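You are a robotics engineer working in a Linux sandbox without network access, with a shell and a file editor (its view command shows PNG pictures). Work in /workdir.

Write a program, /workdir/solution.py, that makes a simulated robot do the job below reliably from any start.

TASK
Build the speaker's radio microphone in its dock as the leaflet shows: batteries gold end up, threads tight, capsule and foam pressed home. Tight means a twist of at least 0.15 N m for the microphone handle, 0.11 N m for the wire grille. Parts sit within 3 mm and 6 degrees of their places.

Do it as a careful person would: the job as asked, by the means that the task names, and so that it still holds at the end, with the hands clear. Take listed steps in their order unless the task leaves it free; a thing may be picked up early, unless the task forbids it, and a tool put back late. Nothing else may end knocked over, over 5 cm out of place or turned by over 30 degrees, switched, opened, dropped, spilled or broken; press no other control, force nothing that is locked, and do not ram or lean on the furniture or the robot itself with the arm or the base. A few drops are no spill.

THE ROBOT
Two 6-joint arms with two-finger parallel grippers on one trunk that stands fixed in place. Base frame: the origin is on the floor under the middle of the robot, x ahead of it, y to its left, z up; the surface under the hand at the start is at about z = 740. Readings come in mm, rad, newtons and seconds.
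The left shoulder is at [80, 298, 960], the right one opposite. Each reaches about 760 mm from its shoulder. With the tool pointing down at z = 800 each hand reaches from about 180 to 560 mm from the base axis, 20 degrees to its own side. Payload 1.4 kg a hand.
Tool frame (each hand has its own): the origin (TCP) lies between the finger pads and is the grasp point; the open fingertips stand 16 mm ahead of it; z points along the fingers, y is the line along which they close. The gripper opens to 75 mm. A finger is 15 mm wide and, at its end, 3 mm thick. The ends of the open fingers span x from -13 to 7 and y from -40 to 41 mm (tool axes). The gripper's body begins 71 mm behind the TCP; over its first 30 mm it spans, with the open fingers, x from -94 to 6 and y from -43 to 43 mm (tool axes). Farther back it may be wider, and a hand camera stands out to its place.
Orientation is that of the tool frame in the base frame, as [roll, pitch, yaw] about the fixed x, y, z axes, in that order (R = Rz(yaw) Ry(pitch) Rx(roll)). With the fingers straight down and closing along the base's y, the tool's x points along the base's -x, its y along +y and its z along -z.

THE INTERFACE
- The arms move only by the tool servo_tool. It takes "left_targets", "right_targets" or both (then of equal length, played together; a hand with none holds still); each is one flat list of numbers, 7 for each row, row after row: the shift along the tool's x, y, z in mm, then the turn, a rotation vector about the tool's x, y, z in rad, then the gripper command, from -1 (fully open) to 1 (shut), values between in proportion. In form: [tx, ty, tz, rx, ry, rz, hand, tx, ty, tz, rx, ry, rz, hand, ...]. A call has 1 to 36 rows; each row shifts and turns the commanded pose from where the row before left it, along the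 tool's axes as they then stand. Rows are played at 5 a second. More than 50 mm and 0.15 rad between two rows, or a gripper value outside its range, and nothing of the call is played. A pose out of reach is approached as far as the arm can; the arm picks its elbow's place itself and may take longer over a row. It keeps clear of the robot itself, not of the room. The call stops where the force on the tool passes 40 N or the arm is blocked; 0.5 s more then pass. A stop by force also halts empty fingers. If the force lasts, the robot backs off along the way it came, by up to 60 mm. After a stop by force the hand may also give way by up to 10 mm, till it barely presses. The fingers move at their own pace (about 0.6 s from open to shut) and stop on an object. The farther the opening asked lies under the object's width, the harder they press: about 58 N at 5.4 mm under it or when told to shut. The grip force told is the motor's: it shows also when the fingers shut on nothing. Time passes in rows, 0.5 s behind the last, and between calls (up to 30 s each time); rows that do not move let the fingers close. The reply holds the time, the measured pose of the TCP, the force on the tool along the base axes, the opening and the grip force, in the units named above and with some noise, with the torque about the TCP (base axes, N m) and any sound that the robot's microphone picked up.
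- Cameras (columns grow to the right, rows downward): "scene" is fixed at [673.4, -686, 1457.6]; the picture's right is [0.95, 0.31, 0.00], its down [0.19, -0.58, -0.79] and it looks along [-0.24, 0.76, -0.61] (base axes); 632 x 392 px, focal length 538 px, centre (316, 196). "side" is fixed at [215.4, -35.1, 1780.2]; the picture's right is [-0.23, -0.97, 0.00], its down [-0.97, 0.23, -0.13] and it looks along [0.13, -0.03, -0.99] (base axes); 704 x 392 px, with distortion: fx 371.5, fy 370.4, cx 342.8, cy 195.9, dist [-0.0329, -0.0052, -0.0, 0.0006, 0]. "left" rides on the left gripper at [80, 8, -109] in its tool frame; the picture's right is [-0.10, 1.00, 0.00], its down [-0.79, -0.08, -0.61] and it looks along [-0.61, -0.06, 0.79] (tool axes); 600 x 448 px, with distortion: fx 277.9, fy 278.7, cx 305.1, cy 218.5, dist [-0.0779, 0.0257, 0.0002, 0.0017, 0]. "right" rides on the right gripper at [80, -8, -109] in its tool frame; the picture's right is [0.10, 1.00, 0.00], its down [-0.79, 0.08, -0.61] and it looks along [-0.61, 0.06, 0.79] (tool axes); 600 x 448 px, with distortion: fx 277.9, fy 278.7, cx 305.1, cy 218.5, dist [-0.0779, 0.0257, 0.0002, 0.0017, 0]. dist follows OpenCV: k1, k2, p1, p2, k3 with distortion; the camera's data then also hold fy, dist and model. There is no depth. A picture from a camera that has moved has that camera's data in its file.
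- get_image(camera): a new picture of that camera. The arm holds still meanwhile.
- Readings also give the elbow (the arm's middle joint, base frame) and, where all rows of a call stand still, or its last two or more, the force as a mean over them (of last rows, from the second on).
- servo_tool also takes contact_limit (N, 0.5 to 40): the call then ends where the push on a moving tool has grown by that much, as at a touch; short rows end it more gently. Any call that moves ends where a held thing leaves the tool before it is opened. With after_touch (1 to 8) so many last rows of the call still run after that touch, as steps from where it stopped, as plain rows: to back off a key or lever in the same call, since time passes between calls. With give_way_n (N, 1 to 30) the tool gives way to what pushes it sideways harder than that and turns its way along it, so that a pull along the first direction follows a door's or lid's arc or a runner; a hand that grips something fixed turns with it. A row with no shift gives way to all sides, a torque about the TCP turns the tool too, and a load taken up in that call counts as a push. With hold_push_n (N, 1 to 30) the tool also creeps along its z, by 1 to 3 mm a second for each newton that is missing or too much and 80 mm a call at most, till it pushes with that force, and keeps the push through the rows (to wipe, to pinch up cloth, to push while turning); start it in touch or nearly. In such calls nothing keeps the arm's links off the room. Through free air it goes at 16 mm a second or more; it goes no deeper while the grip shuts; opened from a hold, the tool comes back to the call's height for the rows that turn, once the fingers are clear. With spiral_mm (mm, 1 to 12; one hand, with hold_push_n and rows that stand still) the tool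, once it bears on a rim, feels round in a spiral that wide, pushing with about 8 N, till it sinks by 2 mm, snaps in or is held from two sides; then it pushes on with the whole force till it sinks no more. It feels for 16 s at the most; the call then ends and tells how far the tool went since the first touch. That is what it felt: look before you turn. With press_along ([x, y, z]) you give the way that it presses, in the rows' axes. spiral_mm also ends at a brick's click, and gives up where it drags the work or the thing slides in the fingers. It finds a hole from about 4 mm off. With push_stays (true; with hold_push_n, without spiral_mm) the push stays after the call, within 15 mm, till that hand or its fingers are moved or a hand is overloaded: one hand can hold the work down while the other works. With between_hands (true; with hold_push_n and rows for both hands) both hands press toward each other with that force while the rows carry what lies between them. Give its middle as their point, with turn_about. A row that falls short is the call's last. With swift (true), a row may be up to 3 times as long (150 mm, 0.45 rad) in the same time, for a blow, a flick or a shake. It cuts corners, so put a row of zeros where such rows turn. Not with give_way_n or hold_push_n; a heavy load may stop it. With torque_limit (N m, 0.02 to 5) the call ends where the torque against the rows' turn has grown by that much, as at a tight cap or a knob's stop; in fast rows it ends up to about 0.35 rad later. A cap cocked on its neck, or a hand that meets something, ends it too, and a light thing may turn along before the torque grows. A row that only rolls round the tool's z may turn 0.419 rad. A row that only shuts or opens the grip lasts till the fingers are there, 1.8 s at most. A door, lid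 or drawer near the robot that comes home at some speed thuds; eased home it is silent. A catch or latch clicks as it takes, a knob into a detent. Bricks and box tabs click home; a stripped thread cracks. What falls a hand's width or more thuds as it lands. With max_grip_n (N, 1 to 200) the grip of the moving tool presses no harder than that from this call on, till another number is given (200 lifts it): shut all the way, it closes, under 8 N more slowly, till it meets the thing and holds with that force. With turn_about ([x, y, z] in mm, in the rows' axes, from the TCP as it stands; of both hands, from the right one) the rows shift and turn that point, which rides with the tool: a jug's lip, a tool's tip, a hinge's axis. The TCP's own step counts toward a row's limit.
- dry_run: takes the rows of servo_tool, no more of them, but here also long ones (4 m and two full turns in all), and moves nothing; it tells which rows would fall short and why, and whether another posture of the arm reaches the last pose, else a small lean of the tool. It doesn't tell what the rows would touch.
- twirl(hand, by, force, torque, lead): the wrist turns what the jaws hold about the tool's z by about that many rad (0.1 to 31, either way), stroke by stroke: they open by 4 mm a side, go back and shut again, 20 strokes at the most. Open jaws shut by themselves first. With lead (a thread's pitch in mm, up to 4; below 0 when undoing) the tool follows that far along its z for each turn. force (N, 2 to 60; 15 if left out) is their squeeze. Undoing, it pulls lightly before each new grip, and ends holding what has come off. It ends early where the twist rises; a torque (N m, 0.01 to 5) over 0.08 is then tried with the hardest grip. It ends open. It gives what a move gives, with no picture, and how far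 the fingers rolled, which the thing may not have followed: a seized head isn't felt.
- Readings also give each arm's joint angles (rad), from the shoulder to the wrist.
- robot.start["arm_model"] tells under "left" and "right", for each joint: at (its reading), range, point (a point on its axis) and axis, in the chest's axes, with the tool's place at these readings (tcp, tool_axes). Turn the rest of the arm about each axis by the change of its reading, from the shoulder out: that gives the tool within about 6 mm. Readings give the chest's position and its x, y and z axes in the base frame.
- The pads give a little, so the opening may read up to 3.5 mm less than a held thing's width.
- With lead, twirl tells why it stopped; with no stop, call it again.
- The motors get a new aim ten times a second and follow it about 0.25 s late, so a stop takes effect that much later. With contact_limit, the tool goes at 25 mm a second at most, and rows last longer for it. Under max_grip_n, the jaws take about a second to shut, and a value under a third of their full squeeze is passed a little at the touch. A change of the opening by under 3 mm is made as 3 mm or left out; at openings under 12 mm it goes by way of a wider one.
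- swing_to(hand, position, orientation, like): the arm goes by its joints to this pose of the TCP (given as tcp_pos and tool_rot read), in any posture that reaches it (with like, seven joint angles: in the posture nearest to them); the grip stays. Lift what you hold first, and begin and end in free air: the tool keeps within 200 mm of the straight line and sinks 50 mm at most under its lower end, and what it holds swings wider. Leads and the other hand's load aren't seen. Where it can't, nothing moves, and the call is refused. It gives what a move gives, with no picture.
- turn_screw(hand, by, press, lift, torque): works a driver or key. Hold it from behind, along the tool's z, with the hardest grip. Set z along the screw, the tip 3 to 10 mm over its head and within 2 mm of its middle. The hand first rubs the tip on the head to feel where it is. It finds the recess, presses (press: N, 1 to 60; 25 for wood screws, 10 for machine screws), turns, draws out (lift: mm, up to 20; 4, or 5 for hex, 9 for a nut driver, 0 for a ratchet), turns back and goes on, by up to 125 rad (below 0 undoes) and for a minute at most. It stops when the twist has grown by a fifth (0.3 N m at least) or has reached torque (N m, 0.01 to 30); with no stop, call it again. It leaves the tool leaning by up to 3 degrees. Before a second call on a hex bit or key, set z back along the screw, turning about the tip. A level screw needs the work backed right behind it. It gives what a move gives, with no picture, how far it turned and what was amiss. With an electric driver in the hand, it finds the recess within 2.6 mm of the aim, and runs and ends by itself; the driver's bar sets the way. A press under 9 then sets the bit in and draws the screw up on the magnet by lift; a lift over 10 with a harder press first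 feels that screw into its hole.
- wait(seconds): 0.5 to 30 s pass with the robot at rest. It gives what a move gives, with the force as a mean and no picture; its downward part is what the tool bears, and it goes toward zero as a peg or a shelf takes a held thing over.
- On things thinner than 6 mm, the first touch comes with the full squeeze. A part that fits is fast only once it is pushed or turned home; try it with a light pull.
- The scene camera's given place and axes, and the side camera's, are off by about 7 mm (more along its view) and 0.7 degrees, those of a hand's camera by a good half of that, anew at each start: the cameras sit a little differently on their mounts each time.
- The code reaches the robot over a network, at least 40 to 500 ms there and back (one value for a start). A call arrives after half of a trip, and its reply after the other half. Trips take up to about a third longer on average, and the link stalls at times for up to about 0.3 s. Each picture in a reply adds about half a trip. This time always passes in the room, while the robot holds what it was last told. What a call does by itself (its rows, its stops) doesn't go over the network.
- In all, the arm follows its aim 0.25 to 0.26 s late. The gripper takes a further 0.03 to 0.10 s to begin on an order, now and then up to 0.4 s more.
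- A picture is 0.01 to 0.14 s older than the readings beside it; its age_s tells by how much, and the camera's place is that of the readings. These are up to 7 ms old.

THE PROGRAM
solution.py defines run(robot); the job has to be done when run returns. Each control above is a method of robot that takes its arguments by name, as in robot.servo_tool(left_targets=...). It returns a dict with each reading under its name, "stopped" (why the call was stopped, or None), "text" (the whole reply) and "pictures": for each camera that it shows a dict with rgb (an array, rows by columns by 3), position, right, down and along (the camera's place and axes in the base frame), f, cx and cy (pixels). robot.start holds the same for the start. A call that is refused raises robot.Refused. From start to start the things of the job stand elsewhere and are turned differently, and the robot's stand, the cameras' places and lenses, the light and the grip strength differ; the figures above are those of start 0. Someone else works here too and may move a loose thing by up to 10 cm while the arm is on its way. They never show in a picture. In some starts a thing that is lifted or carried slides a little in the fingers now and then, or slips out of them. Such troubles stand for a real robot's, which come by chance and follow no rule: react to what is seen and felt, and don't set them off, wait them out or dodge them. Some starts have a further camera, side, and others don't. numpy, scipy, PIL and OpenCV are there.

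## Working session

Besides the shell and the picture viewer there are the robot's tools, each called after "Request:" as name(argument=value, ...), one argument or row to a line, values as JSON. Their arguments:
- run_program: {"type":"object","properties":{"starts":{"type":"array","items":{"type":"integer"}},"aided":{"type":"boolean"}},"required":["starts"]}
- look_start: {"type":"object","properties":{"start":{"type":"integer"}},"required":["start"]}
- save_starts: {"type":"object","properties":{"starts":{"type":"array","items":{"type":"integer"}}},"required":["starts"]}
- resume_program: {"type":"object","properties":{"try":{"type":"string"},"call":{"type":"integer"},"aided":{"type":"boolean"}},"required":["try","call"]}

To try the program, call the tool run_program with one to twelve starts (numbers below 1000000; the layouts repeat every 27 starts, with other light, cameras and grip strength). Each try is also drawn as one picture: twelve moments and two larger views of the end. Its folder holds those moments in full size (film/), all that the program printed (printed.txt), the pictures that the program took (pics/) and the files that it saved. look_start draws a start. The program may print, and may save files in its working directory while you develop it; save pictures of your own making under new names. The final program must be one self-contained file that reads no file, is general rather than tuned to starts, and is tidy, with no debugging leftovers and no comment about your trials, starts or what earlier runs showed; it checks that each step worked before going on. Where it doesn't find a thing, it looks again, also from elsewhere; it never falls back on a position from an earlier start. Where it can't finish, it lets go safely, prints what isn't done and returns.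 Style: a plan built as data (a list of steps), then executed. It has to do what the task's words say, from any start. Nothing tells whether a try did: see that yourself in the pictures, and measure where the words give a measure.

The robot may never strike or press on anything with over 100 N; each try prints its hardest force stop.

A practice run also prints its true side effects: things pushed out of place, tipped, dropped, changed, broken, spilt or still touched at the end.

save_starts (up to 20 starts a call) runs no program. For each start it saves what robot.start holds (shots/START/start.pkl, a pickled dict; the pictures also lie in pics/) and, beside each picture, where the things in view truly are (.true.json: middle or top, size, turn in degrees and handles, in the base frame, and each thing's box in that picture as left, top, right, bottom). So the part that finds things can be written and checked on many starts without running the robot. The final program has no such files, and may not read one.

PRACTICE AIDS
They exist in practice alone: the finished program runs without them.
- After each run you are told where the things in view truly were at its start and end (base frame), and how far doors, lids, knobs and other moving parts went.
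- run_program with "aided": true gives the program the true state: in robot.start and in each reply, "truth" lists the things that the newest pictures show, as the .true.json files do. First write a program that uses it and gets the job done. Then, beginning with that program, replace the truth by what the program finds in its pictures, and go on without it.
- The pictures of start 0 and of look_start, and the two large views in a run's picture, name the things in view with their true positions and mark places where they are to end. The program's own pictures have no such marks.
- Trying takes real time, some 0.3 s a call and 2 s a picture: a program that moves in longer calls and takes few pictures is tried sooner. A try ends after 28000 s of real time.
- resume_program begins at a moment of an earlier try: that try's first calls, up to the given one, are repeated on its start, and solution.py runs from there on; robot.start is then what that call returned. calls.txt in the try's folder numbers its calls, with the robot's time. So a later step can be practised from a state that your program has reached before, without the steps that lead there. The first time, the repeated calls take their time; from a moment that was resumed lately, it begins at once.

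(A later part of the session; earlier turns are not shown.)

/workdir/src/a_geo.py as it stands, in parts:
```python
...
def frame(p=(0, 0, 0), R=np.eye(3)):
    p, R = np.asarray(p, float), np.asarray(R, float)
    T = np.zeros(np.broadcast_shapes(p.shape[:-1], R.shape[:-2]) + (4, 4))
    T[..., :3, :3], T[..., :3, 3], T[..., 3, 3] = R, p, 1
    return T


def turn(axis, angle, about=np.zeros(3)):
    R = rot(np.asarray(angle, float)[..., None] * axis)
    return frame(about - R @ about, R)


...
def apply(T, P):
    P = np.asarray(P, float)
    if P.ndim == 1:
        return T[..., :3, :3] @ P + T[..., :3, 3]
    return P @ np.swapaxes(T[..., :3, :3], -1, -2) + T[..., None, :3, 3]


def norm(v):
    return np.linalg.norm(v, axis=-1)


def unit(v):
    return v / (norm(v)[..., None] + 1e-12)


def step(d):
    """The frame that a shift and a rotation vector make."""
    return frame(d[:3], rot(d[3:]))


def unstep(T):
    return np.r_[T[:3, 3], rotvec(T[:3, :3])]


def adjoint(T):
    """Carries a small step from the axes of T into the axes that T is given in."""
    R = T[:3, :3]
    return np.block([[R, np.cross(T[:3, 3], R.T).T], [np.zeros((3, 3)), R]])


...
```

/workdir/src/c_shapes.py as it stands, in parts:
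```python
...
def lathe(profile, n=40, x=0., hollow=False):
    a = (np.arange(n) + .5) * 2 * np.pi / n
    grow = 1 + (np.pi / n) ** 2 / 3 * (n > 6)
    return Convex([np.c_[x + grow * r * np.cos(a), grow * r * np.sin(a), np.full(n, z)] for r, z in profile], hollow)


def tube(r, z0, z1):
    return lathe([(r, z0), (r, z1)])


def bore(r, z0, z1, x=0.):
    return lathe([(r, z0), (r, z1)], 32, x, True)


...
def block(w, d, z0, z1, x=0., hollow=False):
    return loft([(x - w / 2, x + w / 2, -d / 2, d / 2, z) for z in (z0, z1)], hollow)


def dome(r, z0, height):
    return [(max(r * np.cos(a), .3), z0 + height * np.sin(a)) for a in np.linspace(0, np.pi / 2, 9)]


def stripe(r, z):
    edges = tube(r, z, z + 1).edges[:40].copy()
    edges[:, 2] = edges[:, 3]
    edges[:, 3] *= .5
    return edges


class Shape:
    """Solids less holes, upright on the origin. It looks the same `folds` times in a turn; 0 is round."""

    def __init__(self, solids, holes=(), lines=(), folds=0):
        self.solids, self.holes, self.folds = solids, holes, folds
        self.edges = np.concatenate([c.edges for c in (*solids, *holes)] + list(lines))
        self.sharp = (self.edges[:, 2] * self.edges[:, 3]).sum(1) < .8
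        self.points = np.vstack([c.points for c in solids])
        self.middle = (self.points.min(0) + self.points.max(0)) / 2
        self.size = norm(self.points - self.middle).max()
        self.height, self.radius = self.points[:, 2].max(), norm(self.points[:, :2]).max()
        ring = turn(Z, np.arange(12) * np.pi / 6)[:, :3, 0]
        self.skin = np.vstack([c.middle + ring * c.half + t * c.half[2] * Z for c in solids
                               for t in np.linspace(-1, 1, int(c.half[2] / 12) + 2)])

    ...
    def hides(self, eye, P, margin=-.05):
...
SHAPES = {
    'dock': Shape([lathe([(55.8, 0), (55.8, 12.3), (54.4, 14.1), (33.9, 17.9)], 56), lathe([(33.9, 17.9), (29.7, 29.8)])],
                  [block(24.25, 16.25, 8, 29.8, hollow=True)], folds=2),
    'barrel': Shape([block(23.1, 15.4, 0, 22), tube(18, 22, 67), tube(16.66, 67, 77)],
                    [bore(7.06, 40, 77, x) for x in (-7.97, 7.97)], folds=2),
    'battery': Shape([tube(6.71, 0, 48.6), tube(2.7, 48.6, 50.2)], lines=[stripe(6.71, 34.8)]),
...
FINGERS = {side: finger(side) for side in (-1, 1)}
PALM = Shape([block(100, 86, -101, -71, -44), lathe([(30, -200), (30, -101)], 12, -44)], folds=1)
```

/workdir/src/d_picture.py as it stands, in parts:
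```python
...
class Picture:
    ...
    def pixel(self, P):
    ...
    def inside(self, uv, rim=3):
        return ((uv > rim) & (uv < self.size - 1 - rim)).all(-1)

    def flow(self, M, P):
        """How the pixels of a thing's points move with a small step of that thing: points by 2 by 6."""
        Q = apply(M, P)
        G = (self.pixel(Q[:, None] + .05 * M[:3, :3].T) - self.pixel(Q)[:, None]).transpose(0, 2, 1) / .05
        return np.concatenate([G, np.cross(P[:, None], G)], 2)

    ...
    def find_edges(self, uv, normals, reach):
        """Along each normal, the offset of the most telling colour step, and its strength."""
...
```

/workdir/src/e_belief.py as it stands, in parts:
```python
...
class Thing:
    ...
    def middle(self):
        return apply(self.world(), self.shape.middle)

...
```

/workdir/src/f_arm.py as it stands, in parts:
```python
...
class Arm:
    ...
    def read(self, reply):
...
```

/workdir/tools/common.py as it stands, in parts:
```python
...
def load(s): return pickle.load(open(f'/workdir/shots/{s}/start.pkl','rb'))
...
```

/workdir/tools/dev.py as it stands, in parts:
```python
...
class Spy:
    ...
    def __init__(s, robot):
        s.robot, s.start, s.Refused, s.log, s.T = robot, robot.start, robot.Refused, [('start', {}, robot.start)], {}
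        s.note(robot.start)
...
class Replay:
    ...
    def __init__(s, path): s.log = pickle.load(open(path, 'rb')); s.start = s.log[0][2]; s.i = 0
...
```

View /workdir/view/a.png

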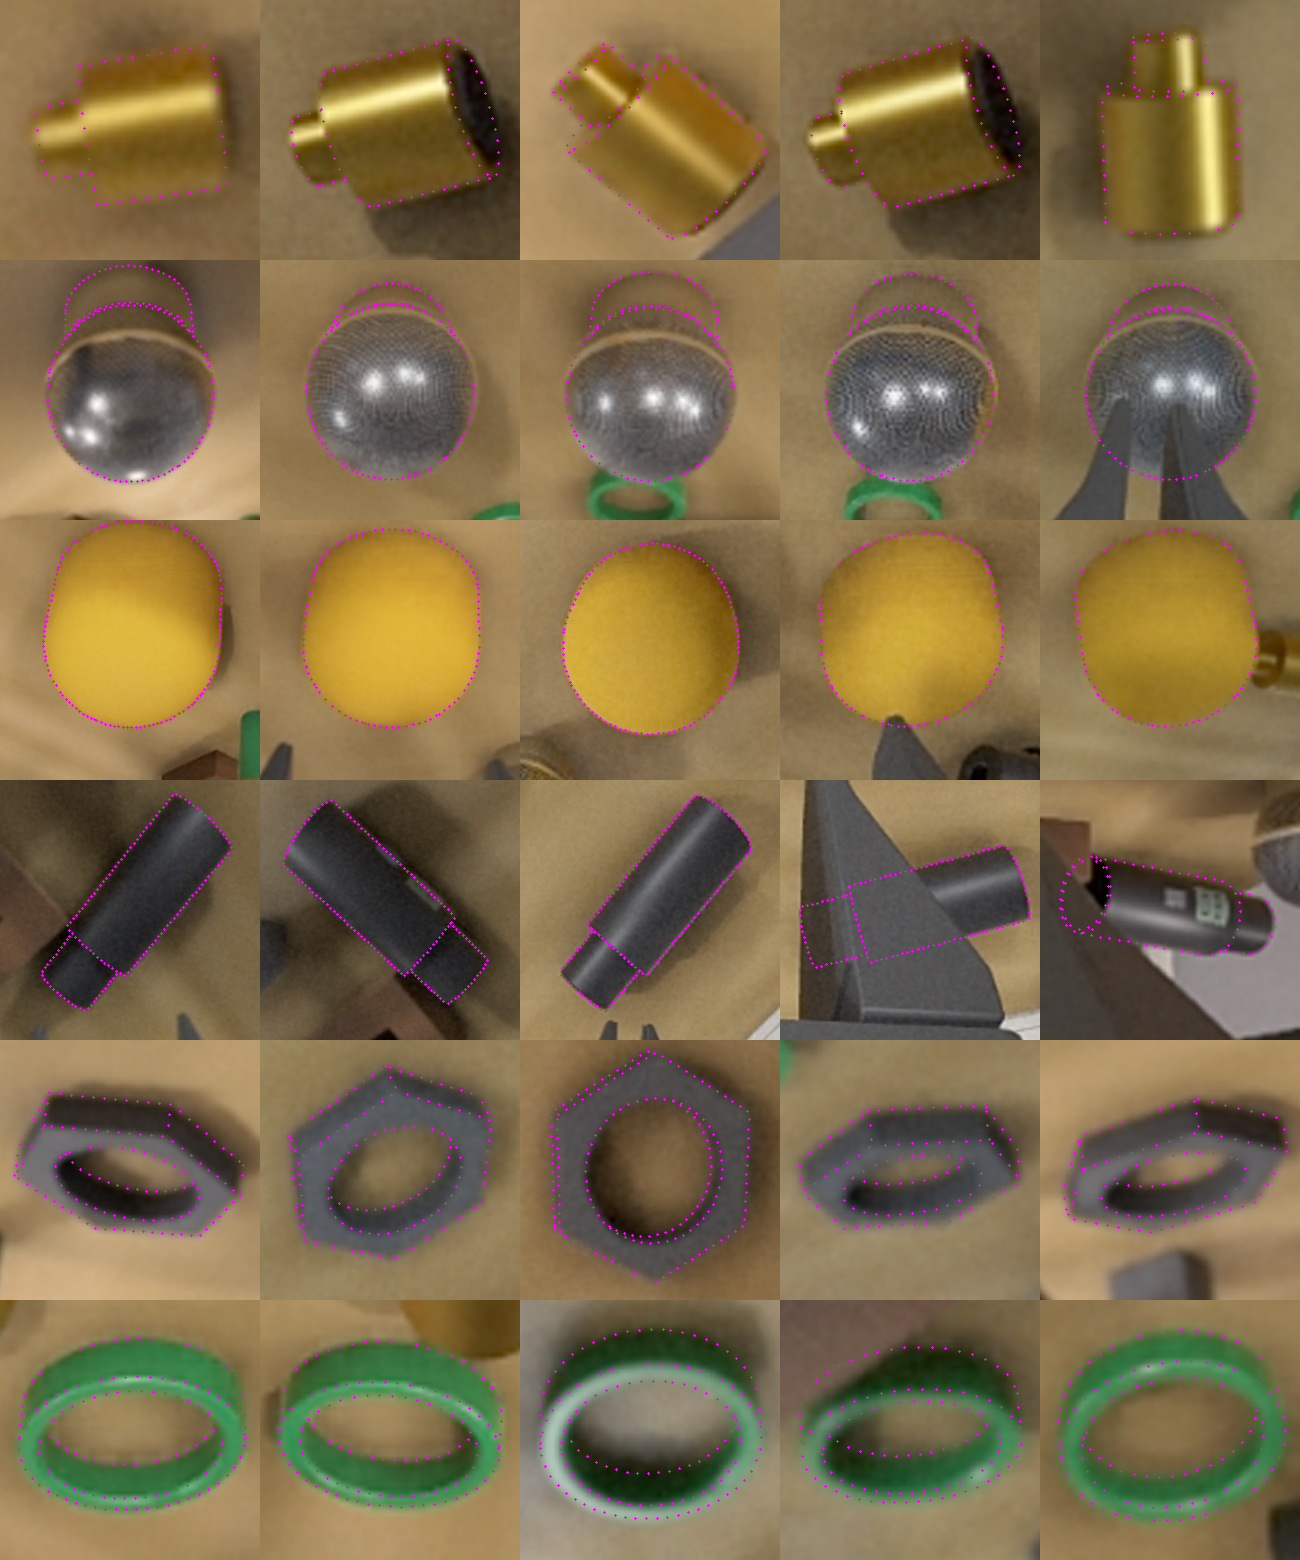

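```bash
cd /workdir && python3 - <<'E'
p='src/c_shapes.py'; s=open(p).read()
s=s.replace('''    def __init__(self, solids, holes=(), lines=(), folds=0):
        self.solids, self.holes, self.folds = solids, holes, folds
        self.edges = np.concatenate([c.edges for c in (*solids, *holes)] + list(lines))
''','''    def __init__(self, solids, holes=(), lines=(), folds=0, unseen=()):
        self.edges = np.concatenate([c.edges for c in (*solids, *holes)] + list(lines))
        solids = [*solids, *unseen]
        self.solids, self.holes, self.folds = solids, holes, folds
''')
s=s.replace('''def stripe(r, z):
    edges = tube(r, z, z + 1).edges[:40].copy()
    edges[:, 2] = edges[:, 3]
    edges[:, 3] *= .5
    return edges
''','''def stripe(r, z, flat=False):
    """A change of colour round a wall, or on a flat top."""
    edges = tube(r, z, z + 1).edges[:40].copy()
    edges[:, 2] = Z if flat else edges[:, 3]
    edges[:, 3] = .5 * edges[:, 2]
    return edges
''')
open(p,'w').write(s)
E
cat > tools/dims.py <<'E'
exec(open('/workdir/tools/dev.py').read())
import scipy.sparse as sp, scipy.sparse.linalg as sl
MAKE={
'dock':(lambda r,h,r1,z1,r2,z2,r3,z3,w,d: Shape([lathe([(r,0),(r,h),(r1,z1),(r2,z2)],56),lathe([(r2,z2),(r3,z3)])],[block(w,d,8,z3,hollow=True)],folds=2),[55.8,12.3,54.4,14.1,33.9,17.9,29.7,29.8,24.25,16.25]),
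'barrel':(lambda w,d,z0,r,z1,r2,z2,rb,x: Shape([block(w,d,0,z0),tube(r,z0,z1),tube(r2,z1,z2)],[bore(rb,40,z2,s*x) for s in(-1,1)],folds=2),[23.1,15.4,22,18,67,16.66,77,7.06,7.97]),
'battery':(lambda r,h,zs,rn,hn: Shape([tube(r,0,h),tube(rn,h,hn)],lines=[stripe(r,zs)]),[6.71,48.6,34.8,2.7,50.2]),
'handle':(lambda z0,r0,r1,z1,r2,z2,rb,rw: Shape([lathe([(r0,z0),(r1,z1)]),tube(r2,z1,z2)],[bore(rb,95,z2),bore(rw,z0,40)]),[0,18.6,19.2,78.1,15.2,104.7,5.9,17]),
'six-sided ring':(lambda r,h,rb: Shape([lathe([(r,0),(r,h)],6)],[bore(rb,0,h)],folds=6),[25.44,8,15.9]),
'channel ring':(lambda r,h,rb: Shape([tube(r,0,h)],[bore(rb,0,h)]),[19.84,7.8,16.07]),
'capsule':(lambda z0,rp,z1,r,z2,rt,z3: Shape([tube(rp,z0,z1),lathe([(r,z1),(r,z2),(rt,z3)])]),[.5,5.79,9.5,11.18,30.5,10,32.3]),
'grille':(lambda r,zc,h,rb,z0: Shape([lathe(dome(r,zc,h),32)],lines=[stripe(rb,z0)],unseen=[tube(18.8,0,12.6),lathe([(18,12.6),(21.7,18.7),(rb-.1,z0),(r-.1,zc)])]),[24,28.5,23.7,24.3,26]),
'foam':(lambda r0,r,z,h: Shape([lathe([(r0,0),*dome(r,z,h)],32)]),[28.9,29.45,23,24]),
'cell holder':(lambda w,d,h,r,x0,x1,x2,a,b: Shape([block(w,d,0,h)],folds=2),[150,60,26,0,0,0,0,0,0]),
'capsule holder':(lambda w,h,r: Shape([block(w,w,0,h)],[bore(r,5,h)],folds=4),[43.7,15.5,6.3]),
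}
LEN={'capsule':33,'handle':105}
V=pickle.load(open('view/views.pkl','rb'))
P={n:np.array(p,float) for n,(f,p) in MAKE.items()}; P0={n:p.copy() for n,p in P.items()}
col={}; N=0
for n in P: col[n]=N; N+=len(P[n])
pose={}; true={}
for v in V:
    for name,i,W,T,s in v['things']:
        k=(v['start'],i)
        if k not in pose: col[k]=N; N+=6
        if name in LEN:
            T=T@frame((SHAPES[name].middle[2]-LEN[name]/2)*Z)
        true[k]=T; pose[k]=W if name!='capsule' else T
for i,v in enumerate(V): col[i]=N; N+=6; v['C0']=v['C'].copy(); v['P']=Picture(v['pic'])
def outline(shape,eye,spacing):
    A,B,n1,n2=shape.edges.transpose(1,0,2); f1,f2=((eye-A)*n1).sum(1)>0,((eye-A)*n2).sum(1)>0
    idx=np.flatnonzero((f1!=f2)|(shape.sharp&f1)); A,D=A[idx],(B-A)[idx]
    run=np.r_[0,np.cumsum(norm(np.cross(D,unit(A-eye))))]; s=np.arange(spacing/2,run[-1],spacing); k=np.searchsorted(run,s)-1
    t=(s-run[k])/(run[k+1]-run[k]); Q=A[k]+D[k]*t[:,None]; keep=~shape.hides(eye,Q)
    return Q[keep],unit(D[k[keep]]),idx[k[keep]],t[keep]
for it in range(7):
    S={n:MAKE[n][0](*P[n]) for n in P}
    dE={n:np.array([(MAKE[n][0](*(P[n]+.01*e)).edges[:,:2]-S[n].edges[:,:2])/.01 for e in np.eye(len(P[n]))]) for n in P}
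    H=np.zeros((N,N)); g=np.zeros(N); stats={n:[] for n in P}
    for i,v in enumerate(V):
        pic=v['P']; Ci=inv(v['C'])
        bodies=[(j,(S[nm] if nm in S else PALM if nm=='palm' else FINGERS[sd]),inv(v['C0'])@W) for nm,j,W,sd in v['bodies']]
        for name,j,W,T,s in v['things']:
            if s<.35: continue
            k=(v['start'],j); M=Ci@pose[k]; mid=apply(M,S[name].middle)
            if norm(mid)>420: continue
            Q,D,idx,t=outline(S[name],inv(M)[:3,3],2.5*mid[2]/278); Qc=apply(M,Q); uv=pic.pixel(Qc); keep=pic.inside(uv)
            for jj,sh,B in bodies:
                c=apply(B,sh.middle); tt=np.clip(c@mid/(mid@mid),0,1)
                if jj!=j and norm(c-tt*mid)<sh.size+tt*S[name].size+10: keep&=~sh.hides(inv(B)[:3,3],apply(inv(B),Qc),2.)
            if keep.sum()<15: continue
            Q,D,idx,t,uv=Q[keep],D[keep],idx[keep],t[keep],uv[keep]
            nrm=unit(pic.pixel(apply(M,Q+.1*D))-uv)[:,::-1]*[-1,1]; F=(pic.flow(M,Q)*nrm[:,:,None]).sum(1)
            reach=3 if it<3 else 2; off,st=pic.find_edges(uv,nrm,reach); w=st**2/(st**2+25)/(1+(off/(.2*reach))**2)
            dP=dE[name][:,idx,0]*(1-t)[:,None]+dE[name][:,idx,1]*t[:,None]
            J=np.c_[(dP*F[:,:3]).sum(2).T,F,-F@adjoint(inv(M))]; c=np.r_[col[name]+np.arange(len(P[name])),col[k]+np.arange(6),col[i]+np.arange(6)]
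            w=w*min(1,60/len(w))*4
            H[np.ix_(c,c)]+=J.T*w@J; g[c]+=J.T@(w*off); stats[name].append(np.mean((np.abs(off)<.8)*st**2/(st**2+16)))
    for n in P:
        c=col[n]+np.arange(len(P[n])); H[c,c]+=1; g[c]+=P0[n]-P[n]
    for k in pose:
        c=col[k]+np.arange(6); T=true[k]; up=T[2,2]>.9; w=1/np.array([.3,.3,.05,.002,.002,.01] if up else [.4,.3,.3,.01,.01,.3])**2
        H[c,c]+=w; r=unstep(inv(pose[k])@T)
        if abs(r[5])>.2: r=unstep(inv(pose[k])@T@turn(Z,-r[5]))
        g[c]+=w*r
    for i,v in enumerate(V):
        c=col[i]+np.arange(6); w=1/np.array([1,1,1,.004,.004,.004])**2; H[c,c]+=w; g[c]+=w*unstep(inv(v['C'])@v['C0'])
    d=np.linalg.solve(H,g)
    for n in P: P[n]+=d[col[n]:col[n]+len(P[n])]
    for k in pose: pose[k]=pose[k]@step(d[col[k]:col[k]+6])
    for i,v in enumerate(V): v['C']=v['C']@step(d[col[i]:col[i]+6])
sd=np.sqrt(np.diag(np.linalg.inv(H))); np.set_printoptions(precision=2)
for n in P: print(n,P[n],'+-',sd[col[n]:col[n]+len(P[n])],len(stats[n]),'%.2f'%np.mean(stats[n]))
E
time python3 tools/dims.py
```

```text
dock [55.91 11.05 55.43 13.22 33.95 17.73 29.83 29.66 24.31 16.39] +- [0.02 0.18 0.01 0.03 0.03 0.05 0.02 0.03 0.06 0.05] 214 0.73
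barrel [23.17 15.29 21.61 17.98 66.63 16.63 76.82  7.04  7.98] +- [0.07 0.07 0.05 0.01 0.05 0.01 0.04 0.01 0.02] 136 0.70
battery [ 6.71 48.58 34.62  2.59 50.01] +- [0.01 0.03 0.03 0.01 0.04] 318 0.78
handle [ -0.17  18.38  18.95  77.94  14.97 104.41   5.88  18.38] +- [0.11 0.02 0.03 0.11 0.02 0.11 0.12 0.03] 106 0.65
six-sided ring [25.43  8.04 15.87] +- [0.01 0.03 0.02] 141 0.80
channel ring [19.87  7.57 16.02] +- [0.01 0.03 0.01] 144 0.81
capsule [ 0.82  5.83  8.96 11.24 29.35 10.07 31.26] +- [0.15 0.02 0.15 0.01 0.18 0.03 0.15] 138 0.71
grille [23.69 28.64 23.33 22.99 24.6 ] +- [0.01 0.04 0.05 0.03 0.05] 153 0.78
foam [28.99 29.47 22.88 24.97] +- [0.02 0.02 0.1  0.14] 114 0.90
cell holder [149.95  59.86  25.33   0.     0.     0.     0.     0.     0.  ] +- [0.04 0.02 0.03 1.   1.   1.   1.   1.   1.  ] 207 0.67
capsule holder [43.69 15.45  6.63] +- [0.02 0.03 0.02] 150 0.81
real	0m22.744s
user	0m22.295s
sys	0m1.143s
```

```bash
cd /workdir && python3 - <<'E'
import pickle,cv2,numpy as np
ims=[]
for p,idx in (('runs/023_start16/log.pkl',0),('runs/020_start16/log.pkl',1),('runs/020_start16/log.pkl',-1)):
    L=[r for n,k,r in pickle.load(open(p,'rb')) if n=='get_image']
    im=list(L[idx]['pictures'].values())[0]['rgb'][130:310,200:400]
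    ims.append(cv2.resize((255*(im/255.)**.7).astype(np.uint8),None,fx=2.6,fy=2.6,interpolation=cv2.INTER_CUBIC))
cv2.imwrite('view/a.png',np.hstack(ims)[...,::-1])
E
```

```text
(no output)
```

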